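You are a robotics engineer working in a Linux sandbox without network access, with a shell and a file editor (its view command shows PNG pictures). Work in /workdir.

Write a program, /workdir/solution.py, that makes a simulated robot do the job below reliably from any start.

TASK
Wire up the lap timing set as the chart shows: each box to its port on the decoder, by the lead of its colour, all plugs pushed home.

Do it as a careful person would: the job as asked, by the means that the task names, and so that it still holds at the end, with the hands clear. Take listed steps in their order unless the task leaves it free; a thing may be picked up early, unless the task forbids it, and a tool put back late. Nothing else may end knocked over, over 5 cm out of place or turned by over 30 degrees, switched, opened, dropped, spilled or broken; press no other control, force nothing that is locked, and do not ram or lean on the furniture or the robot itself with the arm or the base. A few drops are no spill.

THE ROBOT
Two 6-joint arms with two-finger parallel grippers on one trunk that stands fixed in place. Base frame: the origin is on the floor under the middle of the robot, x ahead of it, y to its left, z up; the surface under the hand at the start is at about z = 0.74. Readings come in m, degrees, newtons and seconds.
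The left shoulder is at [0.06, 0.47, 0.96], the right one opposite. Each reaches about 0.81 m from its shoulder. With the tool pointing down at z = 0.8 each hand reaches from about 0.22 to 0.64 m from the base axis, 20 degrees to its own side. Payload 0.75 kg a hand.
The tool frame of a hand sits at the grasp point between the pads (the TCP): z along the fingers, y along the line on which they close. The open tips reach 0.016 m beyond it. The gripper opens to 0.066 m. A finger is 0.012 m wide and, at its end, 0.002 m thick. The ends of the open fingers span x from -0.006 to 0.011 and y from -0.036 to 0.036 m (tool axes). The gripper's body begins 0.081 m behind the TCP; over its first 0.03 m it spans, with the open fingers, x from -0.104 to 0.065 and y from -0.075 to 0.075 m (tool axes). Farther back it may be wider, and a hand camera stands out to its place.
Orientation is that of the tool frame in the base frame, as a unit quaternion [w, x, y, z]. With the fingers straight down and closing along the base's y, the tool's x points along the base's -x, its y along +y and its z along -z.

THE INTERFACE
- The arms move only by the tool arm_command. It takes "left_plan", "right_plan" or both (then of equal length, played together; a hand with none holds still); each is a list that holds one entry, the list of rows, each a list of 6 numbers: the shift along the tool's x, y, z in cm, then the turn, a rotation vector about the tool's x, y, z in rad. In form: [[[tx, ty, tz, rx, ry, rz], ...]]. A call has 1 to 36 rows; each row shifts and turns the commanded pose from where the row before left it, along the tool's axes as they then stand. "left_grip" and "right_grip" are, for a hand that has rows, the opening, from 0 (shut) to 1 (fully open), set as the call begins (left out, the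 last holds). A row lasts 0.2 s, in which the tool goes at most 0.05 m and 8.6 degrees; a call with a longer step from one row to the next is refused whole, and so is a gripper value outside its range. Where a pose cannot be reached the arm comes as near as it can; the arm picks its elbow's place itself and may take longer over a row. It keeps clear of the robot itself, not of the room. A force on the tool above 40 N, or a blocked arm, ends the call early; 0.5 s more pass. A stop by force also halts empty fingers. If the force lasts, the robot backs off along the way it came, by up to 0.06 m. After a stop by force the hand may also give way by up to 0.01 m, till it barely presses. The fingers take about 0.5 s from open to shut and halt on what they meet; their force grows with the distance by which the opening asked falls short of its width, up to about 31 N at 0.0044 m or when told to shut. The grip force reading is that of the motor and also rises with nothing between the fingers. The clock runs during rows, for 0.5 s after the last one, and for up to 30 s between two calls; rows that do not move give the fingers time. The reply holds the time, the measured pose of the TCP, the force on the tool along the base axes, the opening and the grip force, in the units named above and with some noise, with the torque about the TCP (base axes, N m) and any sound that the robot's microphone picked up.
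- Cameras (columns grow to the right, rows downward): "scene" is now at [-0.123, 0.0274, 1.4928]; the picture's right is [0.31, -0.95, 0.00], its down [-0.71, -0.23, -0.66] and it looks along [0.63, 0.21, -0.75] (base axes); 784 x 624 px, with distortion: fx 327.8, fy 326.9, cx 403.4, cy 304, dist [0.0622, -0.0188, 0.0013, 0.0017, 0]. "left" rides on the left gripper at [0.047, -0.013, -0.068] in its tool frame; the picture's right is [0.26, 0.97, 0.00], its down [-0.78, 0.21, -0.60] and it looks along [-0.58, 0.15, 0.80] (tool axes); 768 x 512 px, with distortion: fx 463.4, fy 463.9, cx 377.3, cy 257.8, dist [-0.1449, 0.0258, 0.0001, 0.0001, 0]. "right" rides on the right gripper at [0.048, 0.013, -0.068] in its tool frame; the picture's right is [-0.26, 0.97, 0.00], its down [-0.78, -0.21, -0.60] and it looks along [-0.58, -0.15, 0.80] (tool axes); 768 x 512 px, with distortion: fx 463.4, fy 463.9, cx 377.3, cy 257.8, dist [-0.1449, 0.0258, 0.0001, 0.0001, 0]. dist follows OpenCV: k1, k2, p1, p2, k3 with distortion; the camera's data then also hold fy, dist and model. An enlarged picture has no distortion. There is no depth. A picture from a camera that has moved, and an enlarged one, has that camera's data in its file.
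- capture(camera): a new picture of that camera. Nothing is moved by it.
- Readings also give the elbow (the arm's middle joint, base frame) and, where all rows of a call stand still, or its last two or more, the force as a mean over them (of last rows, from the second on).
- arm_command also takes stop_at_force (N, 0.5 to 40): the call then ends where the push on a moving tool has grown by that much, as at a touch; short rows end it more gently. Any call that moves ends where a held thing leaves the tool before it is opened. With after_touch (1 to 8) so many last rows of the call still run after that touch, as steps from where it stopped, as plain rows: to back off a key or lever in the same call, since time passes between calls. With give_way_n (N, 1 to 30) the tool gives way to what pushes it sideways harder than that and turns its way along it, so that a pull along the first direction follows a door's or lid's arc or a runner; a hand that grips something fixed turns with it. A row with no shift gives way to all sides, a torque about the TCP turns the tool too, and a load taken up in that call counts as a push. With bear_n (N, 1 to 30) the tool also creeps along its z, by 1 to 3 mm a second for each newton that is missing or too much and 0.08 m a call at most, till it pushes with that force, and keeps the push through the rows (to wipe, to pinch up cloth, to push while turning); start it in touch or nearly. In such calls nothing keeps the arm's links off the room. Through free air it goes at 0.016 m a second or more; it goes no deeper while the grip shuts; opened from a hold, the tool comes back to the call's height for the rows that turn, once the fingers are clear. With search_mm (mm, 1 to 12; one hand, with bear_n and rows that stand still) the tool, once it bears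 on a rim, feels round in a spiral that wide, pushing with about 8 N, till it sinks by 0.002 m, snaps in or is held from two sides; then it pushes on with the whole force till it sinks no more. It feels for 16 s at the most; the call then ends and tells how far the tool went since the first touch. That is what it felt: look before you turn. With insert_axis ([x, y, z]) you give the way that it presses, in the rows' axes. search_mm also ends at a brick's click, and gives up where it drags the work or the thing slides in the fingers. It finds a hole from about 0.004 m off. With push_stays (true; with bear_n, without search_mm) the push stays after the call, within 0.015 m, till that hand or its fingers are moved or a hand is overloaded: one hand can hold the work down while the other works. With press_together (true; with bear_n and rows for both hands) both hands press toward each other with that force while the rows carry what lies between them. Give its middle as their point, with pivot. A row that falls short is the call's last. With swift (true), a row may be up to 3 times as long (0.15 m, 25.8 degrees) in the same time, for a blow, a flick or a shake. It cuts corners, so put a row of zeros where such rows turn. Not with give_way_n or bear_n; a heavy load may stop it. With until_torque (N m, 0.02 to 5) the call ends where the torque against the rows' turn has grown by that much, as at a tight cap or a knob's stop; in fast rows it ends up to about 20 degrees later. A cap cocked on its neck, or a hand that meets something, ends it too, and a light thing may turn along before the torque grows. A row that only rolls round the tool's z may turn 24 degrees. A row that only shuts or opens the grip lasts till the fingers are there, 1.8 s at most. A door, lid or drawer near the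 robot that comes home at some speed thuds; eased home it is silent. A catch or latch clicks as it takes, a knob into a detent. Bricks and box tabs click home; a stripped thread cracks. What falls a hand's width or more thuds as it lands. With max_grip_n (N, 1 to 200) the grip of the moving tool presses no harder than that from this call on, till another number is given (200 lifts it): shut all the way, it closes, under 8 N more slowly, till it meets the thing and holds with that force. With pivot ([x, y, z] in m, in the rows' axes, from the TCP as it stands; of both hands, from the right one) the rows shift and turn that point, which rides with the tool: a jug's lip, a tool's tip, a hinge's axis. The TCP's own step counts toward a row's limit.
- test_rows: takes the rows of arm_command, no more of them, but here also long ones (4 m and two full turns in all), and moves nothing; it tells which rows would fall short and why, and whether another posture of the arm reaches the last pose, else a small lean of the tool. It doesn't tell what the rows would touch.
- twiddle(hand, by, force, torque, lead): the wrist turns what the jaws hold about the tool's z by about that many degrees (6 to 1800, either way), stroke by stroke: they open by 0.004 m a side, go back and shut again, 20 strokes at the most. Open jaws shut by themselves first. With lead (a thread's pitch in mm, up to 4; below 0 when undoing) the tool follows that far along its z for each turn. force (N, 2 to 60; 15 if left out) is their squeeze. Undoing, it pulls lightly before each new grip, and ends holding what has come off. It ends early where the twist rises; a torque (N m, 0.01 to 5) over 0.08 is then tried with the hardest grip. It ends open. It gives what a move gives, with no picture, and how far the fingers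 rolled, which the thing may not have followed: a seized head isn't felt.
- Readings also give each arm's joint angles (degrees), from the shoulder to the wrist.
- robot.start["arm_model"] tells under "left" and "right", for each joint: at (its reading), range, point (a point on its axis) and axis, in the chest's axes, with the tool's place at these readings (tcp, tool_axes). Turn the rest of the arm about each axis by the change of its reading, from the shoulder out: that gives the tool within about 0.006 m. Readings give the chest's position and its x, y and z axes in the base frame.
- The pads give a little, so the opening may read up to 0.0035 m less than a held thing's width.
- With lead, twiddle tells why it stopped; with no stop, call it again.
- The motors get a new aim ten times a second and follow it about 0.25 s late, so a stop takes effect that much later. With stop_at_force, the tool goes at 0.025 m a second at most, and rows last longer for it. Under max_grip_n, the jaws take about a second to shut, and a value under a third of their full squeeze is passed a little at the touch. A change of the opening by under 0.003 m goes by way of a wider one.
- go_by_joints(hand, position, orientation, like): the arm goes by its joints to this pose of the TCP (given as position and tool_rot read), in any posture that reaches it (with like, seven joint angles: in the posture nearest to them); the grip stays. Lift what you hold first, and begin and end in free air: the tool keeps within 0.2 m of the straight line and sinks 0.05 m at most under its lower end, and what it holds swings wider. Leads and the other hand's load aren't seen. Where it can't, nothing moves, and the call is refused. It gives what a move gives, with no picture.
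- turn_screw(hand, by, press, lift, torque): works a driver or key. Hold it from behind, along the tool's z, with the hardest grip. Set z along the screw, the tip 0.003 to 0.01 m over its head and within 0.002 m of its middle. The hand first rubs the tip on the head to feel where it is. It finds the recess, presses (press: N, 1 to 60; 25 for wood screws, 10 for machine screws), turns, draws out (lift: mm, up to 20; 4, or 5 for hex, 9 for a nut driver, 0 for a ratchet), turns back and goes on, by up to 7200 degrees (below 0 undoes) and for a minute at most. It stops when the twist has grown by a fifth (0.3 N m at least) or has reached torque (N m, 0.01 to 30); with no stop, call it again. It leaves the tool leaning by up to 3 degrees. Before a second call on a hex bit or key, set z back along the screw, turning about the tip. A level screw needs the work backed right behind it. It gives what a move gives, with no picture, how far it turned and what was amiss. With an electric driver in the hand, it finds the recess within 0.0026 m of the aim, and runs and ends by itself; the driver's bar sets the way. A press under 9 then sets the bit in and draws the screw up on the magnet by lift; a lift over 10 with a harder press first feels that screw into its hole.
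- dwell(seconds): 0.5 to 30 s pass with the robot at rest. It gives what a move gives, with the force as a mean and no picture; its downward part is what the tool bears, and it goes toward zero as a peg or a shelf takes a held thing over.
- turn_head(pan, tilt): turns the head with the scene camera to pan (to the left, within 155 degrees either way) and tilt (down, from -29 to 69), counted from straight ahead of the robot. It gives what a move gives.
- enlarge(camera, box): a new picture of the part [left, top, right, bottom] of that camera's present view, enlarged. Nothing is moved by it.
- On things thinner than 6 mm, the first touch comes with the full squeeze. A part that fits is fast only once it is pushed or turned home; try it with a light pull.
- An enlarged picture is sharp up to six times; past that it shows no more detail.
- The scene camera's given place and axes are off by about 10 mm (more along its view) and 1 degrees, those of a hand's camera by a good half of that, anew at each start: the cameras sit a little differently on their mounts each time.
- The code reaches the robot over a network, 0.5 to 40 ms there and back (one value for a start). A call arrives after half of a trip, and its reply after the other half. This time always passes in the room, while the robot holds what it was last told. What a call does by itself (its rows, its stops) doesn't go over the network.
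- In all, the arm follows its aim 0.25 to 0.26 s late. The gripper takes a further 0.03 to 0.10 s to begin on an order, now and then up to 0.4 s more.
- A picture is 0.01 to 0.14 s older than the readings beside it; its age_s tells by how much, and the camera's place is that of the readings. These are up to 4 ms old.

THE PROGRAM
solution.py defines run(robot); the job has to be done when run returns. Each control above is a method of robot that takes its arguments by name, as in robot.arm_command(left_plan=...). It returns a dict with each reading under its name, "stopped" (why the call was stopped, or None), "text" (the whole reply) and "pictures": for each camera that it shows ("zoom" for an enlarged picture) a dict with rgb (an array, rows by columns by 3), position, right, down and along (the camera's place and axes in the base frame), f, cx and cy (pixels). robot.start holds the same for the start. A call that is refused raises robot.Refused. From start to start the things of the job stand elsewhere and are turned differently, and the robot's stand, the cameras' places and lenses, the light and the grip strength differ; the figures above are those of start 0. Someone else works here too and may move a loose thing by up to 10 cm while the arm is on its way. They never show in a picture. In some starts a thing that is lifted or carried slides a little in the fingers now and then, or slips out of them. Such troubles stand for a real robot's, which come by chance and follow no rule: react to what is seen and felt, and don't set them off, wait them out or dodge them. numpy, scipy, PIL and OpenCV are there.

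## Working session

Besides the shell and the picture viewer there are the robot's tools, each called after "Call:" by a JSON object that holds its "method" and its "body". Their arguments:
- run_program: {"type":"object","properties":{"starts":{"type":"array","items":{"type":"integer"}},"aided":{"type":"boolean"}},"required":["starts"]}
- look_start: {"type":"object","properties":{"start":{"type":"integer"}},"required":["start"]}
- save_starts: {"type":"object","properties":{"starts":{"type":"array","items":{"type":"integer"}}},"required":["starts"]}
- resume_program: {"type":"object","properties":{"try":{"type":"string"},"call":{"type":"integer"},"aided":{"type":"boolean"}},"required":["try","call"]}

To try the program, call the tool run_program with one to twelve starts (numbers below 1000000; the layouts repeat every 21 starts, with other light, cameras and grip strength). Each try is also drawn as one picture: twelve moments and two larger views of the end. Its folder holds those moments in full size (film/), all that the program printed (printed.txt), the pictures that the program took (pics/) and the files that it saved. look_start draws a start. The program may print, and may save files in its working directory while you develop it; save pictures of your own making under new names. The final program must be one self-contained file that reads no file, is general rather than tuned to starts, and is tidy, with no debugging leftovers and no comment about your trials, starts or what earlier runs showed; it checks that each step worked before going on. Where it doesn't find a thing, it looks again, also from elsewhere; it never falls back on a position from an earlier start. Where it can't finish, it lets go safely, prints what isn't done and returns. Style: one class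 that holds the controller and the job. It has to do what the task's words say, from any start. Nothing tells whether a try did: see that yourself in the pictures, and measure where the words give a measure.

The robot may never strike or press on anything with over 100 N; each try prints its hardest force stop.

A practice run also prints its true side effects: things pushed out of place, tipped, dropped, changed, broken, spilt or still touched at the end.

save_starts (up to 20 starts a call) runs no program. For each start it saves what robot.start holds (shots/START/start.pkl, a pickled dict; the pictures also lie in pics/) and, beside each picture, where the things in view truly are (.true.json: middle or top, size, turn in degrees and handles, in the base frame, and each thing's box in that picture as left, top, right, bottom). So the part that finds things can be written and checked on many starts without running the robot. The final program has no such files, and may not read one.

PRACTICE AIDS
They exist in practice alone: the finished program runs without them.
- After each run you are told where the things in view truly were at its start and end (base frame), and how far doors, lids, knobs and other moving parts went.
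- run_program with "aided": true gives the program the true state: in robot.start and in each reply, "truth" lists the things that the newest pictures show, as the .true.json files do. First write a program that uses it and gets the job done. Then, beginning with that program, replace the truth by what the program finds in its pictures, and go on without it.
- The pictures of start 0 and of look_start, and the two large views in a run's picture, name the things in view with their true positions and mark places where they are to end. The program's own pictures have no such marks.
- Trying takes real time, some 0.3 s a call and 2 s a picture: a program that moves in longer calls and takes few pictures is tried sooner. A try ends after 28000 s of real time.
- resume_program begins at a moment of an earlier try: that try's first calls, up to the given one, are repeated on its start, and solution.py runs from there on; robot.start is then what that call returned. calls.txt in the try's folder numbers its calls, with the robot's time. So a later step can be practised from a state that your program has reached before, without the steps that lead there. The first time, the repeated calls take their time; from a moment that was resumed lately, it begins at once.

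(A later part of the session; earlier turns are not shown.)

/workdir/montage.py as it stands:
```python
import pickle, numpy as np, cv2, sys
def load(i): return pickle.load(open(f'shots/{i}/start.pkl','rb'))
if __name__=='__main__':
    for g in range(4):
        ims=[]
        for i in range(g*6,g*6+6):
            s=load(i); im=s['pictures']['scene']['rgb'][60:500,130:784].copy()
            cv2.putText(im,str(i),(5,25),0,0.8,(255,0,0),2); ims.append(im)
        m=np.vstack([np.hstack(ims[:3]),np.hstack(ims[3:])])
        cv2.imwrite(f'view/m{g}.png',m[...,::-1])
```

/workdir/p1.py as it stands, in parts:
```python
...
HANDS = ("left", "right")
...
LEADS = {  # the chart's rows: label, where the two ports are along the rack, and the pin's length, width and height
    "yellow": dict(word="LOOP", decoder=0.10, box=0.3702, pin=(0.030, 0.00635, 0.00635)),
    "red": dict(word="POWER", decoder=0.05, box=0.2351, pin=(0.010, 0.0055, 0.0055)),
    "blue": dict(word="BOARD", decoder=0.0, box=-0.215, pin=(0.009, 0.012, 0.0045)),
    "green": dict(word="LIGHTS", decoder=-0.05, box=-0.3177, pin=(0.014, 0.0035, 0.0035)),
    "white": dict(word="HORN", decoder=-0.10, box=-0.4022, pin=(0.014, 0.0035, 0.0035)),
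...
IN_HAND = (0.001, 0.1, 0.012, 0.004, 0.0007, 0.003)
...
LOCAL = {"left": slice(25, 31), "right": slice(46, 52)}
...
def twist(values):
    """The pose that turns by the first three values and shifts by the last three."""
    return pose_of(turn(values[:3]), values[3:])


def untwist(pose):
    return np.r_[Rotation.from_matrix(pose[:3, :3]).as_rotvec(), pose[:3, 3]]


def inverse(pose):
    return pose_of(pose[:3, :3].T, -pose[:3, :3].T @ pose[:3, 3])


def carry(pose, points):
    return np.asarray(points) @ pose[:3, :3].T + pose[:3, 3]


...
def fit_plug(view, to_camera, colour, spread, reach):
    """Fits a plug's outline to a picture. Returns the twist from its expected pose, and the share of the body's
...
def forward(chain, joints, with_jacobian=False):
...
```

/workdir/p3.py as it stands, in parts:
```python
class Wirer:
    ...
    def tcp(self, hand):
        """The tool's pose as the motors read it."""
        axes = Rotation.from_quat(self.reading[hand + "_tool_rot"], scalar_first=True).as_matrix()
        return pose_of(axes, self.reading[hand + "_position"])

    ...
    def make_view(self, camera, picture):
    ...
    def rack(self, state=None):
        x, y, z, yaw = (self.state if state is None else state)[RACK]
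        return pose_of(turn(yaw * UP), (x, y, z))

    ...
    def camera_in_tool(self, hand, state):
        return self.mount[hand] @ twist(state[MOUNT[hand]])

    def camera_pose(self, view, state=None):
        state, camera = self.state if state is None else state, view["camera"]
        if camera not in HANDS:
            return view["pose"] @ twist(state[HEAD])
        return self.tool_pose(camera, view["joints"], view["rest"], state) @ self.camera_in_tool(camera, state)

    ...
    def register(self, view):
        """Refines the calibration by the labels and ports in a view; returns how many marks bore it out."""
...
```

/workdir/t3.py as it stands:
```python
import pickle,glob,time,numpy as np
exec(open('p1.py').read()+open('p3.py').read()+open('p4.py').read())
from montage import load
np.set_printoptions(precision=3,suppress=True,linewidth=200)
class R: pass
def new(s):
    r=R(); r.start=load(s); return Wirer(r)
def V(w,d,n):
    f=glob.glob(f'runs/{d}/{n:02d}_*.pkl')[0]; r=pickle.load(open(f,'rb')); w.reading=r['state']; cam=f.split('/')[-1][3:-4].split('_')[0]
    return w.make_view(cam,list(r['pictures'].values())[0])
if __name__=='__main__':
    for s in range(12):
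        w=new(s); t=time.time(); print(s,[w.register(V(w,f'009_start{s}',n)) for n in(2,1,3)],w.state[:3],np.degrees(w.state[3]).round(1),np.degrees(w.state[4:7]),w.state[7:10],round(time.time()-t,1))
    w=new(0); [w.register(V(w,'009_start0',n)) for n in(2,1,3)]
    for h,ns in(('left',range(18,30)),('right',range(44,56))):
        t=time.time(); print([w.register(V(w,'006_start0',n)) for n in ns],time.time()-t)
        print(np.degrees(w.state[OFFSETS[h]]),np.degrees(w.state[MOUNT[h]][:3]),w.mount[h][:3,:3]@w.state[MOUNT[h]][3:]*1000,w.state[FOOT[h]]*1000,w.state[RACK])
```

View /workdir/view/a.png

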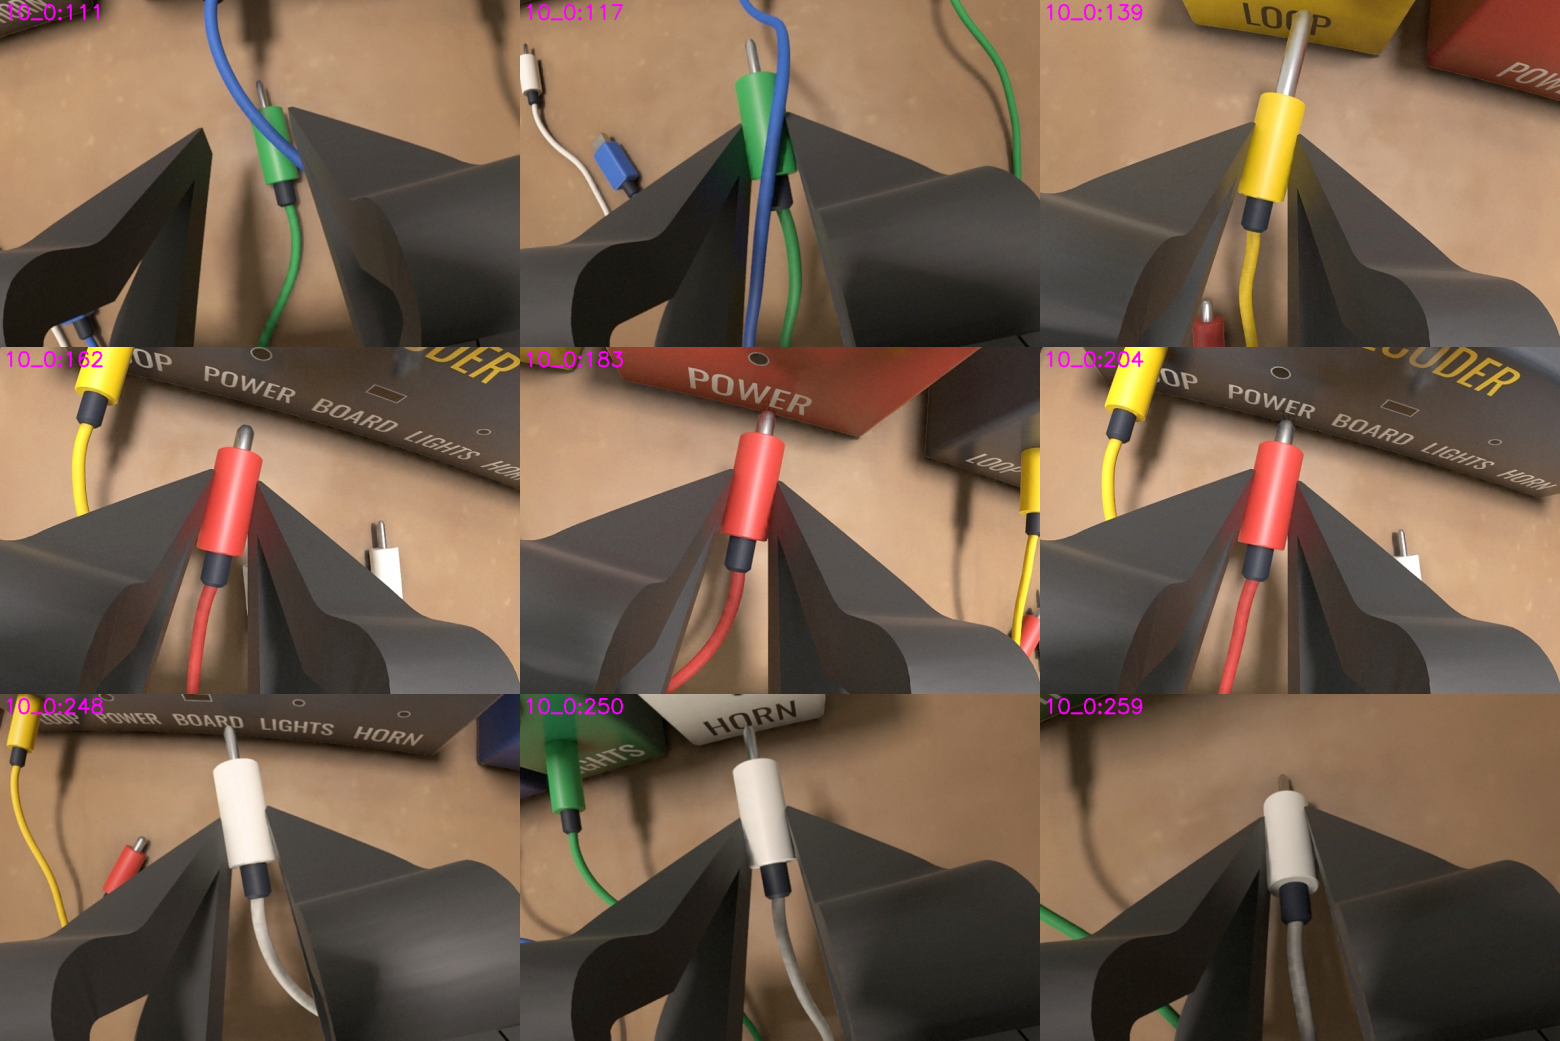

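```bash
cd /workdir && cut -c1-215 runs/010_start1/trace.txt | awk '($1>=35 && $1<=100) || ($1>=368 && $1<=378) || ($1>=408 && $1<=416)' 
```

```text
35     drive r [ 463 -167  835] err [1.2 1.1 0.6] rot 0.3 q [ 47  27 109 109 -29  99] dq [-0.3 -0.1  0.4] F [-8.0, -10.3, 4.4] 
36   look marks 24
37     drive r [ 340 -470 1000] err [-0.6  2.4  0.1] rot 0.9 q [ 16 -35 142 147 -43  55] dq [-0.5  0.3  1.5] F [10.6, 4.1, 0.3] 
37 RACK [522.5 -54.8 783.7] -0.48559377543608284 {'left': 2, 'right': 2} [array([ 0.8,  0.5, -0.1, -1.5,  0.8,  3.2]), array([ 0.1,  0.1, -0. , -1.5,  3.1,  2.2])]
40 SURVEY [33, 11, 17] r(437,369,20|1.4) r(456,308,16|1.4) y(422,190,28|1.4) y(449,133,28|1.4) w(443,-80,8|1.4) w(453,-143,8|1.4) b(441,-238,16|1.3) b(460,-299,12|1.3) g(361,-362,-4|1.4) g(353,-423,-12|1.3)
40 JOB ('blue', 'box') right [ 460.  -299.1] 12
41     drive r [ 453 -312  844] err [ 2.6 -2.5 -0.2] rot 0.9 q [ 28  13 132  71 -14 121] dq [ 0.3 -0.1  0.2] F [0.9, 1.0, 4.1] 
42   look marks 17
42   spot [ 458.5 -299.6  741.6] yaw 17 pitch 2 TRUTH err [-9.  -2.8 -4.4] yaw 18 tilt 90
43     drive r [ 454 -309  796] err [-0.5  1.7 -0.1] rot 0.7 q [ 29  22 132  44 -20 151] dq [0.3 0.7 0.1] F [3.4, 0.3, 5.3] 
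44   look marks 0
44   spot [ 458.6 -299.7  742.8] yaw 17 pitch 2 TRUTH err [-8.9 -2.8 -3.2] yaw 18 tilt 90
45     drive r [ 454 -308  776] err [-2.   0.4 -0.7] rot 0.7 q [ 29  26 132  38 -23 158] dq [-0.3  0.7  0.2] F [-8.0, -4.8, 8.7] 
46     drive r [ 456 -309  777] err [-0.  -1.6 -1.4] rot 0.8 q [ 28  27 132  38 -23 158] dq [0.1 0.7 0.1] F [-9.3, -3.6, 5.9] 
47     drive r [ 457 -309  777] err [-1.7  0.6 -2.1] rot 0.6 q [ 29  27 132  38 -24 159] dq [-0.3  0.3  0.6] F [4.4, 1.2, 6.2] 
48     drive r [ 455 -308  762] err [-2.6  0.4 -1.3] rot 0.7 q [ 29  29 132  35 -25 161] dq [ 0.7  0.6 -0.4] F [-11.0, -5.4, 14.4] 
49   grip 0.0 0.015
50     drive r [ 450 -312  846] err [-1.1  0.3 -4.5] rot 0.5 q [ 29  13 132  77 -15 118] dq [-1.9 -0.1  2.6] F [10.4, 8.2, -8.1] 
51   look marks 16
51   held share 0.68 [ 0.   2.9 -1.6] [ 2.   0.6 -0.8] gap 0.015 TRUTH err [-7.2 -1.7 -4.2] yaw 9 tilt 89
52     drive r [ 459 -281  811] err [ 1.4 -0.   0.2] rot 0.5 q [ 36  23 125  85 -25 123] dq [-1.4  0.3  1.2] F [-7.7, -7.1, 5.0] 
53   look marks 10
53   held share 0.83 [-0.   3.8  0.6] [ 0.1 -0.  -0.1] gap 0.0148 TRUTH err [-7.2 -1.6 -4.5] yaw 0 tilt 90
53   HOOKED
54     drive r [ 363 -278  794] err [1.9 2.8 2. ] rot 0.6 q [ 51  21 141  70 -38 154] dq [ 0.7 -0.1 -0.3] F [-5.1, -4.9, 7.4] 
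55     drive r [ 413 -278  774] err [-0.3 -3.3  0.1] rot 0.7 q [ 43  28 134  62 -36 156] dq [-0.1 -0.5  0.7] F [-7.7, -6.1, 6.9] 
56     drive r [ 413 -278  764] err [ 1.2 -0.1  0.6] rot 0.5 q [ 43  30 133  60 -36 157] dq [ 1.1  0.5 -1. ] F [-5.0, -7.3, 7.7] 
57   grip 0.027 0.0268
58     drive r [ 387 -278  794] err [-0.3 -1.7 -0.8] rot 0.4 q [ 47  22 139  68 -36 153] dq [-0.2 -0.1  0.5] F [6.7, 5.8, -10.4] 
59     drive r [ 340 -470 1000] err [-2.3 -1.6 -0.2] rot 0.7 q [ 15 -35 142 148 -43  53] dq [ 0.9  0.6 -0.9] F [0.6, 2.1, -9.3] 
62 SURVEY [34, 11, 17] r(437,370,16|1.4) r(455,308,20|1.4) y(421,190,24|1.4) y(449,133,24|1.4) w(443,-81,8|1.4) w(453,-144,8|1.3) b(442,-237,16|1.3) b(422,-269,12|1.3) g(361,-361,-4|1.4) g(353,-422,-12|1.4)
62 JOB ('yellow', 'decoder') left [449.  133.2] 24
63     drive l [440 136 840] err [-3.7  1.4 -2.9] rot 0.8 q [ 56  36  89 133 -59 105] dq [ 0.1 -0.3 -0. ] F [-2.6, 4.4, 4.0] 
64   look marks 12
64   spot [446.6 131.9 744.6] yaw 26 pitch -0 TRUTH err [-6.4 -2.8 -2.5] yaw 26 tilt 90
65     drive l [438 134 790] err [ 0.1 -1.1  2.3] rot 0.4 q [ 56  43  87 131 -57 111] dq [ 0.5 -0.3 -0.3] F [-6.5, 9.3, 5.0] 
66   look marks 3
66   spot [447.  131.6 744.7] yaw 26 pitch -1 TRUTH err [-6.  -3.1 -2.4] yaw 26 tilt 90
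67     drive l [439 134 770] err [-1.4  0.6 -0.7] rot 0.6 q [ 56  46  87 130 -55 113] dq [ 0.7 -0.1 -0.2] F [-6.5, 9.5, 5.3] 
68     drive l [439 134 756] err [-0.4  1.  -1.6] rot 0.6 q [ 56  48  86 129 -54 114] dq [ 0.4 -0.4 -0.3] F [-7.8, 9.9, 6.5] 
69   grip 0.0 0.0124
70     drive l [438 133 843] err [-0.1  0.6 -6.1] rot 0.5 q [ 56  38  87 134 -61 105] dq [0.2 0.3 0.1] F [4.8, -7.5, -6.7] 
71   look marks 10
71   held share 0.89 [0.  0.1 0. ] [-0.2 -0.1  0.9] gap 0.0124 TRUTH err [-6.2 -1.8 -1.9] yaw 26 tilt 90
71   HOOKED
72     drive l [384 107 837] err [1.8 0.4 1. ] rot 0.5 q [ 63  37  88 136 -64 110] dq [ 0.4  0.2 -0.4] F [3.9, -5.1, 1.1] 
73   look marks 10
73   held share 0.87 [ 0.  -0.1  0.1] [-0.1  0.   0.1] gap 0.0124 TRUTH err [-6.4 -1.5 -0.9] yaw 27 tilt 89
74     drive l [445  54 804] err [-1.1  0.2  3.4] rot 0.2 q [ 59  43  83 128 -44  93] dq [ 0.2 -0.1 -0. ] F [1.0, -3.5, 4.3] 
75   look marks 14
75   held share 0.96 [ 0.  -0.   0.2] [ 0.1 -0.  -0.3] gap 0.0124 TRUTH err [-6.7 -1.9 -2.4] yaw 0 tilt 90
76     drive l [462  54 793] err [-0.5  3.1 -2.7] rot 0.7 q [ 57  46  80 128 -43  92] dq [ 0.1 -0.3  0.2] F [-8.6, 12.6, 4.8] 
77     drive l [462  53 793] err [ 0.5  0.5 -0.5] rot 0.3 q [ 57  47  80 127 -43  92] dq [-0.   0.1  0.3] F [-8.5, 13.5, 4.2] 
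78     drive l [469  54 793] err [ 0.   0.8 -0.1] rot 0.2 q [ 56  47  79 128 -43  90] dq [-0.4  0.2  0.5] F [-9.2, 12.8, 4.4] 
80   push False tip [-2.   0.7 -0. ] -> [20.2  1.1 -3.6] [(None, 'it sank and bears again, or is held from two '), (None, 'the force on the tool passed its limit at 40 ')]
81     drive l [445  54 793] err [-0.8 -0.2 -4.2] rot 0.2 q [ 58  45  83 126 -43  94] dq [-0.1  0.1  0.2] F [9.2, -15.6, -8.4] 
82   look marks 7
82   held share 0.85 [ 0.  -1.7 -0.1] [-0.3  0.1  0.6] gap 0.0124 TRUTH err [-6.7 -1.5 -1.6] yaw -1 tilt 92
83     drive l [462  54 793] err [ 1.1 -0.8  6.4] rot 1.2 q [ 56  45  80 129 -42  90] dq [-1.4  0.5  1.3] F [-9.6, 11.9, 4.4] 
84     drive l [460  56 791] err [ 2.6 -2.5  3.1] rot 0.9 q [ 56  46  80 130 -42  89] dq [-0.6  0.5  0.5] F [-7.3, 8.1, 3.7] 
85     drive l [462  56 792] err [ 0.9 -1.9  0.6] rot 0.7 q [ 56  46  80 130 -42  89] dq [-0.6  0.5  0.6] F [-6.6, 9.3, 4.0] 
86     drive l [469  54 793] err [ 1.4 -0.9  0.4] rot 0.6 q [ 56  47  78 131 -42  87] dq [-0.6  0.5  0.5] F [-9.1, 14.2, 4.0] 
88   push False tip [-0.6 -1.2  0.7] -> [  5.4 -10.3  -8.3] [(None, 'the force on the tool passed its limit at 40 '), (None, '')]
89     drive l [445  54 793] err [25.  11.6  7.9] rot 2.3 q [ 55  45  81 127 -43  91] dq [-2.2  0.2  0.1] F [10.5, -14.8, -7.7] 
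90   look marks 15
90   held share 0.68 [-0.   2.9  2.4] [-1.8 -1.1 -4.5] gap 0.0124 TRUTH err [-5.2 -2.5 -4.7] yaw 3 tilt 81
91     drive l [463  56 797] err [11.5  5.4  4. ] rot 1.2 q [ 55  45  82 123 -40  92] dq [-1.6  0.3  0.4] F [-5.3, -1.7, 5.1] 
92     drive l [463  59 795] err [11.4  2.6  5.4] rot 1.8 q [ 55  45  82 123 -40  92] dq [-2.   0.3 -0.2] F [-2.0, -3.1, 4.4] 
93     drive l [463  59 794] err [11.5  3.9  4.6] rot 1.9 q [ 55  45  83 122 -40  92] dq [-2.5  0.3  0.3] F [1.7, -3.0, 3.7] 
94     drive l [462  60 793] err [7.4 3.1 2.4] rot 2.0 q [ 56  45  83 122 -40  92] dq [-2.5  0.4  0.2] F [3.2, -3.9, 2.6] 
95     drive l [461  60 792] err [ 6.2 -0.9  4. ] rot 2.3 q [ 56  45  83 122 -40  92] dq [-2.5  0.3  0.2] F [-3.7, 6.8, 3.4] 
96     drive l [470  56 797] err [ 3.8 -2.6  4.4] rot 2.0 q [ 56  46  81 123 -40  90] dq [-1.7  0.2 -0.3] F [-13.0, 14.4, 5.2] 
98   push False tip [ 1.9 -3.9  5.6] -> [36.6 -7.8 26.7] [(None, 'the force on the tool passed its limit at 40 '), (None, 'the force on the tool passed its limit at 40 ')]
99     drive l [447  56 797] err [-19.2 -10.2  -4.9] rot 2.7 q [ 60  44  86 123 -41  95] dq [-0.2  0.1 -0.1] F [9.5, -14.4, -8.6] 
100     drive l [368  48 791] err [-10.1  -5.2  -0.6] rot 1.7 q [ 68  40  95 118 -43 107] dq [-0.4 -0.6 -0.1] F [-5.6, 6.9, 8.2] 
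368 SURVEY [23, 8, 10] y(452,162,-12|1.4) y(448,128,-32|1.4) r(430,-6,-20|1.4) w(445,-188,64|1.3) w(432,-439,-32|1.3)
368 JOB ('white', 'decoder') right [ 445.1 -189. ] 64
369     drive r [ 449 -207  840] err [ -45.3 -103.9   81. ] rot 30.7 q [ 25  -8 142  92   0  78] dq [ 16.8 -21.8   3. ] F [-9.2, -4.2, 1.5] 
370   look marks 14
370   spot [ 446.7 -182.6  745.1] yaw 71 pitch 3 TRUTH err [-6.6  3.3 -1.8] yaw 71 tilt 90
371     drive r [ 452 -202  789] err [ -56.4 -109.   178. ] rot 36.2 q [ 26 -17 140 174  -8  -8] dq [ 91.4 -33.1 -66.4] F [-11.9, 0.4, 0.1] 
372   look marks 13
373   grip 0.027 0.0264
374     drive r [ 367 -323  992] err [-140.4  -41.4  159.4] rot 38.7 q [  93  -43  128  118 -104   75] dq [-56.1 -89.   87.1] F [2.1, -6.2, -7.9] 
375     drive r [ 340 -470 1000] err [-114.7  106.6  152.8] rot 32.5 q [  93  -43  128  118 -104   75] dq [-29.4 -61.   21.3] F [0.2, -6.3, -9.0] 
408     drive r [ 426 -423  760] err [-0.1  1.2  0.3] rot 0.6 q [ 26  39 107 138 -63 140] dq [0.3 0.2 0.2] F [3.6, 2.2, 7.7] 
409   grip 0.0 0.0124
410     drive r [ 424 -421  847] err [-2.4 -1.7 -6.2] rot 0.9 q [ 26  27 107 142 -71 130] dq [ 0.2  0.5 -0.3] F [-1.9, -1.2, -8.7] 
411   look marks 6
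411   held share 0.98 [0.  2.9 0. ] [-0.4  0.2 -0.9] gap 0.0124 TRUTH err [-8.  -1.2 -2. ] yaw -84 tilt 90
411   HOOKED
412     drive r [ 416 -364  841] err [-0.5  3.1  0.2] rot 0.9 q [ 34  30 101 147 -77 133] dq [ 0.5  0.5 -0.4] F [-10.4, -7.5, 2.7] 
413   look marks 5
413   held share 0.93 [ 0.  -0.6 -0.2] [ 0.1  0.  -0.1] gap 0.0124 TRUTH err [-8.2 -1.1 -1.5] yaw -82 tilt 89
414     drive r [ 461 -464  812] err [-0.9  2.1 -2.6] rot 0.8 q [  9  17 137  50 -20 132] dq [-1.2  0.6  1.3] F [-9.3, 0.6, 6.2] 
415   look marks 7
415   held share 0.81 [-0.   1.  -0.1] [0.2 0.1 0.1] gap 0.0124 TRUTH err [-8.4 -1.1 -1.7] yaw 2 tilt 89
415   HOOKED
416     drive r [ 421 -458  794] err [2.8 3.5 1.1] rot 0.6 q [  4  17 147   8 -26 175] dq [-0.1  0.5  0.7] F [9.7, 2.5, -9.7] 
```

```bash
cd /workdir && cat > k1.py <<'E'
from t3 import *
import sys
for d in('010_start0','010_start1'):
    D=pickle.load(open(f'runs/{d}/log.pkl','rb')); r=R(); r.start=D['start']; w=Wirer(r); L=D['log']
    for h in HANDS:
        X=[];Y=[]
        for l in L:
            if l.get('hand')==h and not l['rep']['stopped'] and np.abs(l['aim']-l['q']).max()<.04:
                Jm=forward(w.chain[h],l['q'],True)[1]; W=np.r_[l['rep'][h+'_wrist_torque'],l['rep'][h+'_wrist_force']]
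                X.append(l['aim']-l['q']); Y.append(-Jm.T@W)
        X=np.array(X);Y=np.array(Y)
        print(d,h,len(X),[(np.round(np.polyfit(X[:,j],Y[:,j],1),1).tolist(),round(np.corrcoef(X[:,j],Y[:,j])[0,1],2), np.percentile(Y[:,j],[10,90]).round(2).tolist()) for j in range(6)])
    last=None
    for l in L:
        if 'bear_n' in l['kw']:
            h='left' if 'left_plan' in l['kw'] else 'right'; rp=l['rep']
            print(l['n'],h,l['kw']['bear_n'],l['kw']['search_mm'],'dt %.1f'%(rp['time_s']-last['time_s']),'moved',((np.array(rp[h+'_position'])-last[h+'_position'])*1000).round(1),'touch',np.multiply(rp.get(f'the {h} tool went since the first touch',0),1000),'mean',rp.get(h+'_mean force'),'F',rp[h+'_wrist_force'],rp.get('heard',''),(rp['stopped'] or '')[30:50])
        if 'time_s' in l['rep'] and 'left_position' in l['rep']: last=l['rep']
E
python3 k1.py; grep -E "push|JOB" runs/010_start1/trace.txt | cut -c1-80 | grep -B1 push
```

```text
010_start0 left 74 [([-14.7, 0.2], np.float64(-0.08), [-1.1, 1.5]), ([98.8, 0.3], np.float64(0.83), [-2.71, 2.45]), ([192.6, 0.8], np.float64(0.71), [-3.42, 3.06]), ([4.2, -0.2], np.float64(0.16), [-0.74, 0.41]), ([80.6, 0.9], np.float64(0.41), [-1.74, 2.03]), ([0.5, -0.0], np.float64(0.13), [-0.11, 0.06])]
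010_start0 right 41 [([2.3, 0.1], np.float64(0.01), [-0.94, 1.37]), ([65.8, -0.2], np.float64(0.6), [-2.6, 2.17]), ([196.7, 0.4], np.float64(0.68), [-4.33, 3.22]), ([-7.1, -0.1], np.float64(-0.22), [-0.59, 0.39]), ([31.4, 0.3], np.float64(0.27), [-2.0, 2.22]), ([0.5, -0.0], np.float64(0.12), [-0.08, 0.07])]
56 left 15 5 dt 7.4 moved [31.   0.  -0.8] touch [12.3  0.1  0.1] mean [-17.41, 11.33, 7.4] F [-1.0, -0.2, 2.7] snap it sank and bears ag
79 right 15 5 dt 3.0 moved [19.3 -0.3 -1. ] touch [13.   0.  -1.2] mean [-17.37, -6.09, 8.37] F [-0.6, -0.7, -0.1] snap  it sank and bears a
101 right 15 5 dt 3.5 moved [10.3  2.6 -1.6] touch [ 5.2  0.2 -0.1] mean [-20.48, -12.46, 7.0] F [-0.9, 0.9, 2.8] snap  it sank and bears a
229 left 15 5 dt 5.7 moved [12.   0.6 -0.2] touch [ 5.6 -0.3  0. ] mean [-18.39, 6.88, 8.66] F [-3.7, 0.8, 4.7] snap it sank and bears ag
256 right 15 5 dt 13.8 moved [26.8 -1.2 -2.1] touch [7.  0.1 2.6] mean [-20.73, -0.54, 6.44] F [1.2, 3.5, 2.4]   the force on the to
257 right 24 2 dt 6.8 moved [22.8  0.3  7.4] touch [19.6  0.9  7.5] mean [-20.64, -2.46, 6.28] F [-2.3, 1.5, 5.1]   the force on the to
010_start1 left 162 [([-53.4, 0.3], np.float64(-0.29), [-1.66, 1.92]), ([65.6, -0.3], np.float64(0.66), [-2.01, 2.55]), ([175.4, 0.5], np.float64(0.59), [-4.23, 3.31]), ([1.0, -0.1], np.float64(0.03), [-0.65, 0.51]), ([35.8, 0.7], np.float64(0.12), [-2.67, 3.27]), ([-0.0, -0.0], np.float64(-0.01), [-0.08, 0.06])]
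010_start1 right 158 [([20.5, 0.1], np.float64(0.11), [-0.95, 1.44]), ([97.0, 0.2], np.float64(0.75), [-2.66, 2.54]), ([232.0, -0.1], np.float64(0.79), [-3.57, 2.87]), ([4.3, -0.2], np.float64(0.12), [-0.8, 0.52]), ([26.0, 0.3], np.float64(0.18), [-1.17, 2.03]), ([-0.3, -0.0], np.float64(-0.07), [-0.09, 0.06])]
79 left 15 5 dt 3.1 moved [21.7 -0.8 -1.7] touch [17.1  0.9 -0.1] mean [-16.19, 17.18, 6.47] F [-3.9, 5.2, -0.2]  it sank and bears ag
80 left 24 2 dt 2.6 moved [ 0.3 -0.6 -0.1] touch [ 0.5 -0.1 -0.4] mean [-15.73, 12.97, 5.76] F [-4.0, 5.5, 2.2]  the force on the too
87 left 15 7 dt 9.0 moved [ 3.8 -6.  -0.9] touch [ 3.1 -2.3  0.8] mean [-18.27, 5.77, 0.25] F [0.8, -1.8, 0.1]  the force on the too
88 left 24 2 dt 5.1 moved [ 2.4 -2.7 -3.2] touch [ 1.8 -0.8 -3.9] mean [-16.74, 7.16, 2.16] F [-29.6, 16.8, 2.7]  
97 left 15 9 dt 11.7 moved [34.4 -1.  22.8] touch [34.6  0.5 23.9] mean [-17.69, 4.72, 1.27] F [-1.6, 3.9, 0.5]  the force on the too
98 left 24 2 dt 2.7 moved [-0.1 -4.   0.4] touch [ 0.  -2.1 -0.8] mean [-17.11, 14.26, 4.17] F [-2.3, 3.7, -1.0]  the force on the too
143 right 15 5 dt 5.3 moved [17.7 -2.1 -2.7] touch [13.3 -0.8 -0.6] mean [-19.2, -4.83, 5.7] F [-1.0, 1.2, 2.7] snap  it sank and bears a
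166 right 15 5 dt 3.6 moved [ 9.9  4.  -1.6] touch [ 5.8  0.3 -0.1] mean [-19.93, -17.95, 6.16] F [-3.3, -3.9, 1.3] snap  it sank and bears a
211 right 15 5 dt 3.8 moved [10.7  0.6 -1.8] touch [ 5.8  0.4 -0.6] mean [-20.54, -7.33, 8.09] F [-4.1, 0.9, 4.0] snap  it sank and bears a
237 left 15 5 dt 5.3 moved [ 3.  -5.1 -9.4] touch [ 0.7 -0.8 -7.4] mean [-14.91, 7.66, 2.05] F [5.4, -9.6, 0.2]  the force on the too
246 left 15 7 dt 3.8 moved [ 1.1 -5.5 -9.7] touch [ 0.2 -1.7 -7.7] mean [-15.34, 10.79, 3.2] F [1.7, -3.3, -0.2]  the force on the too
252 left 15 9 dt 4.0 moved [ 1.6 -5.7 -8.6] touch [ 0.1 -2.6 -6.7] mean [-15.04, 9.74, 3.47] F [5.6, -9.6, -0.6]  the force on the too
277 left 15 5 dt 3.8 moved [11.9  1.1 -1.3] touch [ 5.8  0.  -0.7] mean [-18.9, 10.54, 8.68] F [-2.9, 0.7, 3.2] snap it sank and bears ag
298 right 15 5 dt 5.3 moved [14.1 -0.4 -2.6] touch [ 8.8 -1.1 -2.1] mean [-17.9, -11.03, 5.92] F [-2.2, -1.6, 2.8]   it sank and bears a
299 right 24 2 dt 4.0 moved [3.8 1.2 0.2] touch [4.2 0.8 0.1] mean [-18.2, -10.95, 6.54] F [3.4, 8.2, 3.0] snap  the force on the to
320 left 15 5 dt 2.6 moved [ 3.7 -1.8 -5. ] touch [ 0.3 -0.6 -4.3] mean [-17.21, 18.18, 7.06] F [7.0, -13.1, -0.9]  the force on the too
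327 left 15 7 dt 4.0 moved [  0.4  -5.  -10.8] touch [ 0.  -2.3 -9.2] mean [-15.0, 9.54, 2.56] F [8.6, -12.8, -0.9]  the force on the too
334 left 15 9 dt 2.6 moved [ 1.4 -3.9 -5.2] touch [-0.2 -0.8 -2.2] mean [-19.24, 19.78, 5.74] F [8.0, -13.6, -0.2]  the force on the too
395 right 15 5 dt 4.6 moved [18.1  1.9 -3.1] touch [ 6.   0.6 -0.6] mean [-18.56, -11.82, 6.77] F [-3.7, -1.4, 2.4] snap  it sank and bears a
438 left 15 5 dt 10.8 moved [40.1 11.4  8.7] touch [36.8 14.8 10.9] mean [-17.21, 4.23, 2.07] F [1.3, -2.4, -1.2]  the force on the too
439 left 24 2 dt 2.5 moved [ 0.1 -3.9  0.1] touch [ 0.  -2.7 -1. ] mean [-15.91, 10.99, 4.94] F [-4.6, 5.7, 0.3]  the force on the too
445 left 15 7 dt 5.1 moved [41.1 -6.1 -4.2] touch [ 0.3 -2.5 -1.2] mean [-13.33, 12.78, 4.82] F [-0.5, -0.6, -0.1]  the force on the too
446 left 24 2 dt 2.7 moved [ 0.3 -3.4 -0.9] touch [ 0.  -1.3 -0.9] mean [-18.18, 15.97, 4.47] F [4.7, -6.5, 0.7]  the force on the too
452 left 15 9 dt 5.1 moved [38.6 -6.4 -3.1] touch [ 0.1 -2.1 -1.2] mean [-14.65, 14.65, 4.88] F [-5.7, 7.9, 0.6]  the force on the too
453 left 24 2 dt 2.6 moved [-0.1 -5.   0.7] touch [ 0.1 -3.3 -1.2] mean [-16.18, 11.88, 4.68] F [-1.5, 2.0, -0.1]  the force on the too
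520 right 15 5 dt 3.1 moved [13.7  0.7 -1.4] touch [ 4.8  0.3 -0.4] mean [-17.29, -18.67, 6.41] F [13.3, 18.2, 0.0] snap  the force on the to
561 left 15 5 dt 6.9 moved [31.4 -2.2 -1.8] touch [12.2  0.  -0.3] mean [-16.23, 12.3, 6.44] F [-2.0, 2.6, 1.6] snap the force on the too
62 JOB ('yellow', 'decoder') left [449.  133.2] 24
80   push False tip [-2.   0.7 -0. ] -> [20.2  1.1 -3.6] [(None, 'it sank and be
88   push False tip [-0.6 -1.2  0.7] -> [  5.4 -10.3  -8.3] [(None, 'the force o
98   push False tip [ 1.9 -3.9  5.6] -> [36.6 -7.8 26.7] [(None, 'the force on t
--
128 JOB ('green', 'box') right [ 353.  -422.5] -12
143   push True tip [-3.7  0.5 -1.6] -> [15.7 -0.1 -3.7] [('snap', ' it sank and
149 JOB ('blue', 'decoder') right [ 441.9 -237.9] 16
166   push True tip [-0.2 -2.5  1. ] -> [10.1  1.1 -0.8] [('snap', ' it sank and
--
195 JOB ('blue', 'box') right [ 433.6 -264.5] -36
211   push True tip [-1.1  0.7 -0.5] -> [10.4  1.5 -2. ] [('snap', ' it sank and
217 JOB ('red', 'decoder') left [458.1 298.1] 16
237   push False tip [-1.6 -1.7  0.2] -> [  1.   -7.4 -11.2] [(None, 'the force 
246   push False tip [-0.4 -1.7  1.7] -> [ 0.4 -7.3 -9.5] [(None, 'the force on 
252   push False tip [-0.8 -0.8  2.5] -> [ 0.6 -6.8 -7.4] [(None, 'the force on 
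262 JOB ('red', 'box') left [418.  334.9] 76
277   push True tip [-1.5 -0.3 -0.4] -> [10.5  1.2 -2.4] [('snap', 'it sank and 
283 JOB ('green', 'decoder') right [ 388.  -340.2] 8
299   push True tip [-3.4  1.4 -1. ] -> [15.8  0.7 -4.2] [(None, ' it sank and b
305 JOB ('red', 'decoder') left [430.    3.7] -44
320   push False tip [-1.8 -0.2  0.5] -> [ 1.9 -1.  -5.3] [(None, 'the force on 
327   push False tip [-0.1 -1.4  2.9] -> [ 0.1 -6.6 -9.5] [(None, 'the force on 
334   push False tip [-0.   1.4  1.1] -> [ 1.3 -1.8 -4.9] [(None, 'the force on 
--
379 JOB ('white', 'decoder') right [ 445.9 -187.2] 64
395   push True tip [-2.7  0.1 -0.1] -> [16.1  1.8 -3.1] [('snap', ' it sank and
--
424 JOB ('yellow', 'decoder') left [449.7 129.2] -32
439   push False tip [-1.4 -2.9  2.5] -> [38.8  6.   8.4] [(None, 'the force on 
446   push False tip [-2.5 -0.2  0.9] -> [38.9 -8.4 -6.7] [(None, 'the force on 
453   push False tip [ 0.3 -1.8  2.6] -> [ 38.8 -12.   -2.2] [(None, 'the force 
--
506 JOB ('red', 'decoder') right [431.   -7.7] -8
520   push True tip [-3.2  1.1  0.2] -> [11.1  0.9 -1.3] [('snap', ' the force o
--
546 JOB ('yellow', 'decoder') left [474.8 161.2] 28
561   push True tip [-1.1  2.9  0.5] -> [30.4  0.7 -2.7] [('snap', 'the force on
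```

```bash
cd /workdir && cat > rp.py <<'E'
# replay helper: w,V=replay('10_0'); v=V(n) sets state as it was before view n
from t3 import *
np.set_printoptions(precision=2,suppress=True,linewidth=200)
def replay(name):
    r_,s_=name.split('_'); d=f'runs/{int(r_):03d}_start{s_}'; D=pickle.load(open(d+'/log.pkl','rb')); r=R(); r.start=D['start']; w=Wirer(r); w.D=D
    w.views={v['n']:v for v in D['views']}
    def V(n,reg=False):
        m=w.views[n]; w.reading=m['reading']; w.state=m['state'].copy(); w.cov=m['cov'].copy(); w.held=m['held']; w.open_ports=list(m['open']); w.truth=m['truth']
        v=w.make_view(m['camera'],dict(m['meta'],rgb=np.ascontiguousarray(cv2.imread(f'{d}/v{n:03d}.jpg')[...,::-1])))
        if reg: v['marks']=w.register(v)
        return v
    return w,V
E
cat > k2.py <<'E'
from rp import *
for name,true in(('10_0',(.530,.0495,.785)),('10_1',(.530,-.050,.785))):
    w,V=replay(name)
    print([untwist(inverse(w.chain[h]['tool'])@w.tcp(h))*1000 for h in HANDS])
    for n,m in w.views.items():
        if m['held'] is None or n>310: continue
        v=V(n,True); h=v['camera']; P=w.camera_pose(v)@inverse(w.camera_in_tool(h,w.state))@w.held
        c,t=min(((t['name'].split()[0],t) for t in w.truth if t['name'].endswith('plug')),key=lambda a:np.linalg.norm(a[1]['centre']-P[:3,3]))
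        sh,share=fit_plug(v,inverse(w.camera_in_tool(h,w.state))@w.held,c,IN_HAND,45); P=P@twist(sh)
        if P[2,3]>.81: continue
        e=carry(inverse(w.rack())@P,((LEADS[c]['pin'][0]-.01)/2,0,0))-(np.array(t['centre'])-true)
        print(n,h[0],c,v['marks'],'rest',untwist(v['rest'])[3:]*1000,'local',w.state[LOCAL[h]][3:]*1000,'rack err',(w.state[:3]-true)*1000,np.degrees(w.state[3]).round(2),'rel err',e*1000,'age',v.get('age_s'))
E
python3 k2.py
```

```text
[array([ 0.2 ,  0.6 ,  0.05, -0.  ,  0.1 ,  0.2 ]), array([-0.2 , -1.05, -0.35,  0.2 ,  0.1 ,  0.  ])]
52 l yellow 17 rest [1.21 1.04 0.22] local [ 0.02  0.06 -0.25] rack err [ 2.44 -2.85 -1.01] -0.14 rel err [ 0.53 -0.73  0.25] age 0.107
74 r green 5 rest [-0.4   1.88 -0.57] local [-0.16 -0.24  0.12] rack err [ 2.48 -2.81 -0.68] -0.13 rel err [ 0.45  0.65 -0.43] age 0.091
98 r blue 9 rest [-0.47  1.57 -0.41] local [-0.41  0.5  -0.08] rack err [ 2.68 -2.6  -0.74] -0.11 rel err [-0.42 -0.19 -1.85] age 0.091
139 l yellow 0 rest [1.23 0.6  0.37] local [0. 0. 0.] rack err [ 2.65 -2.41 -0.77] -0.09 rel err [ 0.69 -0.61  0.69] age 0.088
162 l red 18 rest [ 1.11  0.81 -0.04] local [-0.02 -0.12  0.16] rack err [ 2.67 -2.42 -0.72] -0.09 rel err [ 0.18 -0.27  0.35] age 0.112
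183 l red 7 rest [ 1.03  0.81 -0.  ] local [-0.83 -0.39 -0.16] rack err [ 3.1  -2.73 -0.69] -0.12 rel err [-0.65 -0.3  -0.07] age 0.112
204 l red 23 rest [0.98 0.7  0.26] local [-0.03 -0.02  0.03] rack err [ 3.23 -2.81 -0.62] -0.14 rel err [ 0.06 -0.1  -0.09] age 0.107
226 l red 7 rest [1.05 0.77 0.37] local [ 0.14 -0.21 -0.26] rack err [ 3.24 -2.7  -0.73] -0.13 rel err [-0.2   0.32  0.61] age 0.106
250 r white 7 rest [-0.37  1.78 -0.44] local [ 0.18  0.28 -0.34] rack err [ 3.65 -2.33 -0.43] -0.08 rel err [ 0.73  0.47 -2.24] age 0.092
259 r white 0 rest [-0.29  1.48 -0.25] local [0. 0. 0.] rack err [ 3.65 -2.33 -0.43] -0.08 rel err [ 1.71  0.85 -5.62] age 0.107
[array([ 0. , -0.4, -0.5, -0.1,  0. , -0.2]), array([ 0.3 , -0.4 , -0.85, -0.2 , -0.2 , -0.1 ])]
53 r blue 10 rest [-0.73  0.84 -0.46] local [ 0.1  -0.06  0.05] rack err [-7.47 -4.03 -1.17] -0.37 rel err [ 0.64  1.26 -3.14] age 0.038
75 l yellow 14 rest [ 0.35  1.35 -0.19] local [-0.07 -0.11  0.26] rack err [-7.43 -3.68 -1.17] -0.33 rel err [ 0.08  0.21 -0.03] age 0.032
82 l yellow 7 rest [-0.22  1.44 -0.18] local [ 0.05 -0.04  0.28] rack err [-7.4  -3.62 -1.18] -0.33 rel err [-0.26  0.33 -0.38] age 0.053
90 l yellow 15 rest [-0.03  1.36 -0.27] local [-0.04  0.23  0.28] rack err [-7.41 -3.54 -1.17] -0.33 rel err [ 1.31 -0.38 -2.66] age 0.052
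119 l yellow 3 rest [ 0.08  1.57 -0.07] local [0.33 0.01 0.13] rack err [-7.43 -3.49 -1.18] -0.3 rel err [ 0.42 -0.56 -1.12] age 0.054
139 r green 4 rest [-0.82  0.53 -0.43] local [ 0.04 -0.02 -0.06] rack err [-7.52 -3.47 -1.15] -0.31 rel err [ 0.85  0.56 -2.43] age 0.042
162 r blue 21 rest [-0.61  0.69 -0.3 ] local [0.11 0.12 0.1 ] rack err [-7.55 -3.49 -1.2 ] -0.31 rel err [ 0.41  0.13 -2.  ] age 0.052
186 l yellow 0 rest [0.13 1.65 0.03] local [0. 0. 0.] rack err [-7.84 -3.34 -1.24] -0.29 rel err [ 0.52 -0.51 -1.34] age 0.031
207 r blue 9 rest [-0.79  0.52 -0.27] local [ 0.34  0.11 -0.04] rack err [-7.92 -3.3  -1.26] -0.3 rel err [ 0.28  0.96 -1.28] age 0.027
234 l red 12 rest [0.27 1.55 0.06] local [-0.09  0.07  0.34] rack err [-7.84 -3.32 -1.28] -0.3 rel err [ 0.28 -0.34 -0.37] age 0.023
239 l red 14 rest [ 0.33  1.43 -0.01] local [-0.19  0.4   0.3 ] rack err [-7.89 -3.21 -1.32] -0.29 rel err [ 0.92 -0.36 -0.3 ] age 0.038
248 l red 13 rest [ 0.01  1.38 -0.27] local [0.04 0.29 0.27] rack err [-7.91 -3.13 -1.33] -0.29 rel err [ 0.45 -0.06 -0.58] age 0.049
273 l red 7 rest [0.08 1.23 0.13] local [ 0.09 -0.23 -0.27] rack err [-8.03 -3.2  -1.3 ] -0.27 rel err [ 0.24 -0.18 -0.76] age 0.027
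294 r green 6 rest [-0.8   0.65 -0.39] local [0.23 0.04 0.25] rack err [-8.03 -3.25 -1.29] -0.27 rel err [ 0.81  0.7  -0.7 ] age 0.046
```

```bash
cd /workdir && cat start0/pics/000_left.json | tr -d ' \n' | cut -c1-500; echo; cat > k3.py <<'E'
from rp import *
import matplotlib; matplotlib.use('Agg')
E
python3 -c "import matplotlib" ; cat > k3.py <<'E'
from rp import *
for name,h,lim in(('10_0','left',999),('10_0','right',117),('10_1','left',87),('10_1','right',368)):
    w,V=replay(name); X=[];Y=[];G=[];Q=[]
    for l in w.D['log']:
        if l.get('hand')==h and not l['rep']['stopped'] and l['n']<lim:
            T,Jm=forward(w.chain[h],l['q'],True); W=np.r_[l['rep'][h+'_wrist_torque'],l['rep'][h+'_wrist_force']]
            X.append(l['aim']-l['q']); Y.append(-Jm.T@W); G.append(Jm[5]); Q.append(l['q'])
    X,Y,G=map(np.array,(X,Y,G)); print(name,h,len(X))
    for j in range(6):
        A=np.c_[Y[:,j],G[:,j],np.ones(len(X))]; c=np.linalg.lstsq(A,X[:,j],rcond=None)[0]; res=X[:,j]-A@c
        print('  j',j,'deg/Nm %.3f'%np.degrees(c[0]),'grav deg/m %.2f'%np.degrees(c[1]),'const %.2f'%np.degrees(c[2]),'res %.2f of %.2f'%(np.degrees(res.std()),np.degrees(X[:,j].std())),'tau',np.percentile(Y[:,j],[5,25,50,75,95]))
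w,V=replay('10_0')
for l in w.D['log'][38:60]:
    if 'hand' in l:
        h=l['hand']; T,Jm=forward(w.chain[h],l['q'],True); W=np.r_[l['rep'][h+'_wrist_torque'],l['rep'][h+'_wrist_force']]
        print(l['n'],'move',np.degrees(l['q']-l['q0'])[:3],'lag',np.degrees(l['aim']-l['q'])[[0,1,2,4]],'tau',(-Jm.T@W))
E
python3 k3.py
```

```text
{"position":[0.2166,0.1088,1.1559],"right":[-0.2536,0.9673,0.01],"down":[0.7802,0.1983,0.5932],"along":[0.5719,0.1582,-0.8049],"f":463.4,"cx":377.3,"cy":257.8,"fy":463.9,"dist":[-0.1449,0.0258,0.0001,0.0001,0],"model":"radial","age_s":0.086}

10_0 left 86
  j 0 deg/Nm -0.069 grav deg/m 0.00 const 0.16 res 0.34 of 0.35 tau [-1.26 -0.57  0.03  0.82  1.71]
  j 1 deg/Nm 0.409 grav deg/m -1.03 const -0.59 res 0.50 of 0.94 tau [-3.   -0.46  0.92  1.85  2.79]
  j 2 deg/Nm 0.145 grav deg/m 2.13 const 0.22 res 0.37 of 0.55 tau [-3.61 -2.96 -1.19  2.19  3.3 ]
  j 3 deg/Nm 0.023 grav deg/m 33.57 const 2.36 res 1.28 of 1.53 tau [-0.79 -0.56 -0.08  0.27  0.51]
  j 4 deg/Nm 0.109 grav deg/m -2.62 const -0.59 res 0.38 of 0.45 tau [-2.46 -0.41  0.3   1.16  2.1 ]
  j 5 deg/Nm 4.764 grav deg/m 130735.66 const -2.54 res 1.39 of 1.47 tau [-0.12 -0.09 -0.06  0.04  0.09]
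10_0 right 39
  j 0 deg/Nm -0.001 grav deg/m 0.00 const -0.01 res 0.32 of 0.32 tau [-1.31 -0.54  0.04  0.52  2.17]
  j 1 deg/Nm 0.436 grav deg/m -1.29 const -0.48 res 0.53 of 0.92 tau [-2.84 -1.16  0.41  1.43  2.34]
  j 2 deg/Nm 0.131 grav deg/m 2.72 const 0.61 res 0.31 of 0.49 tau [-4.36 -3.08 -1.62  2.41  3.73]
  j 3 deg/Nm -0.511 grav deg/m 7.21 const 0.45 res 0.75 of 0.79 tau [-0.84 -0.45 -0.25  0.3   0.48]
  j 4 deg/Nm 0.117 grav deg/m -2.99 const -0.34 res 0.55 of 0.60 tau [-2.38 -0.43  0.28  0.85  2.33]
  j 5 deg/Nm 1.450 grav deg/m 50716.40 const -1.28 res 0.80 of 0.81 tau [-0.08 -0.07 -0.04  0.04  0.08]
10_1 left 24
  j 0 deg/Nm 0.033 grav deg/m 0.00 const -0.01 res 0.18 of 0.18 tau [-1.87 -0.71  1.08  1.65  2.34]
  j 1 deg/Nm 0.444 grav deg/m -2.52 const -0.95 res 0.63 of 0.85 tau [-1.93 -0.44  0.05  0.4   1.41]
  j 2 deg/Nm 0.137 grav deg/m 2.59 const 0.72 res 0.33 of 0.52 tau [-3.98 -3.77 -2.95  1.6   3.22]
  j 3 deg/Nm -0.226 grav deg/m -0.80 const -0.27 res 0.54 of 0.55 tau [-0.79 -0.59 -0.48  0.09  0.54]
  j 4 deg/Nm 0.021 grav deg/m -3.93 const -0.21 res 0.26 of 0.33 tau [-2.29 -0.57  2.01  2.57  2.82]
  j 5 deg/Nm -3.763 grav deg/m 25545.83 const 0.79 res 0.40 of 0.44 tau [-0.08 -0.06 -0.02  0.04  0.06]
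10_1 right 83
  j 0 deg/Nm 0.004 grav deg/m 0.00 const 0.12 res 0.46 of 0.46 tau [-1.43 -0.66 -0.14  0.63  1.63]
  j 1 deg/Nm 0.360 grav deg/m 0.60 const 0.17 res 0.59 of 0.90 tau [-2.74 -1.11  0.59  1.82  3.06]
  j 2 deg/Nm 0.140 grav deg/m 2.81 const 0.75 res 0.32 of 0.53 tau [-4.3  -2.86  0.56  2.39  3.39]
  j 3 deg/Nm 0.176 grav deg/m 5.30 const 0.41 res 0.99 of 1.01 tau [-0.86 -0.6  -0.    0.26  0.55]
  j 4 deg/Nm 0.151 grav deg/m -0.93 const -0.42 res 0.54 of 0.58 tau [-2.04 -0.44  0.21  0.84  2.48]
  j 5 deg/Nm -0.602 grav deg/m 62374.94 const -2.44 res 0.97 of 1.03 tau [-0.09 -0.06 -0.03  0.05  0.07]
39 move [ 34.8   61.03 -31.95] lag [ 0.4   0.8   0.31 -0.44] tau [-0.35  3.48  2.91  0.31 -0.07 -0.08]
41 move [-0.14  6.22  1.  ] lag [ 0.25  0.75  0.67 -0.33] tau [-0.36  2.33  1.71  0.04  0.29 -0.16]
43 move [-0.03  3.    0.64] lag [ 0.14  0.95  0.04 -0.5 ] tau [-0.07  2.96  2.19  0.13  0.07 -0.12]
44 move [-0.2   0.08 -0.17] lag [ 0.06  0.91 -0.54 -0.5 ] tau [ 0.17  1.11 -2.69 -0.26  0.35  0.05]
45 move [-0.13  0.05 -0.47] lag [ 0.1   0.87 -0.45 -0.4 ] tau [ 0.54  1.86 -1.23 -0.22  0.21 -0.06]
46 move [ 0.53  2.16 -0.37] lag [ 0.32  1.02 -0.5  -0.7 ] tau [ 0.89  1.85 -1.98 -0.37  0.33 -0.12]
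47 move [-0.66  0.41 -0.4 ] lag [ 0.18  0.6  -0.27 -0.5 ] tau [ 1.09  1.14 -3.06 -0.32  0.3   0.07]
49 move [  0.22 -12.06   0.71] lag [-0.06 -1.91 -0.44 -0.37] tau [-0.38 -3.57 -1.15 -0.07 -0.38  0.08]
51 move [ 3.11  7.1  -5.37] lag [ 0.12  0.69 -0.84 -0.36] tau [ 1.7   0.3  -3.39 -0.7   1.36 -0.06]
53 move [-2.    3.53 -4.05] lag [-0.09  0.64 -0.44  0.14] tau [ 1.14  0.74 -3.44 -0.49  2.04  0.09]
54 move [-0.06  0.22 -0.12] lag [-0.08  0.55 -0.34  0.04] tau [ 0.74  0.73 -3.13 -0.56  1.77 -0.01]
55 move [-0.81  0.36 -1.01] lag [ 0.07  0.59 -0.27 -0.06] tau [ 1.08  0.37 -3.73 -0.58  2.04  0.04]
58 move [ 2.56 -6.28  5.5 ] lag [-0.08 -1.49 -0.1  -0.42] tau [-1.08 -1.7   3.32  0.39 -2.43 -0.06]
59 move [-33.53 -69.94  43.54] lag [ 1.23  0.07 -0.38 -1.64] tau [-1.1   0.15  3.8   0.39 -2.55  0.04]Traceback (most recent call last):
  File "<string>", line 1, in <module>
    import matplotlib
ModuleNotFoundError: No module named 'matplotlib'
```

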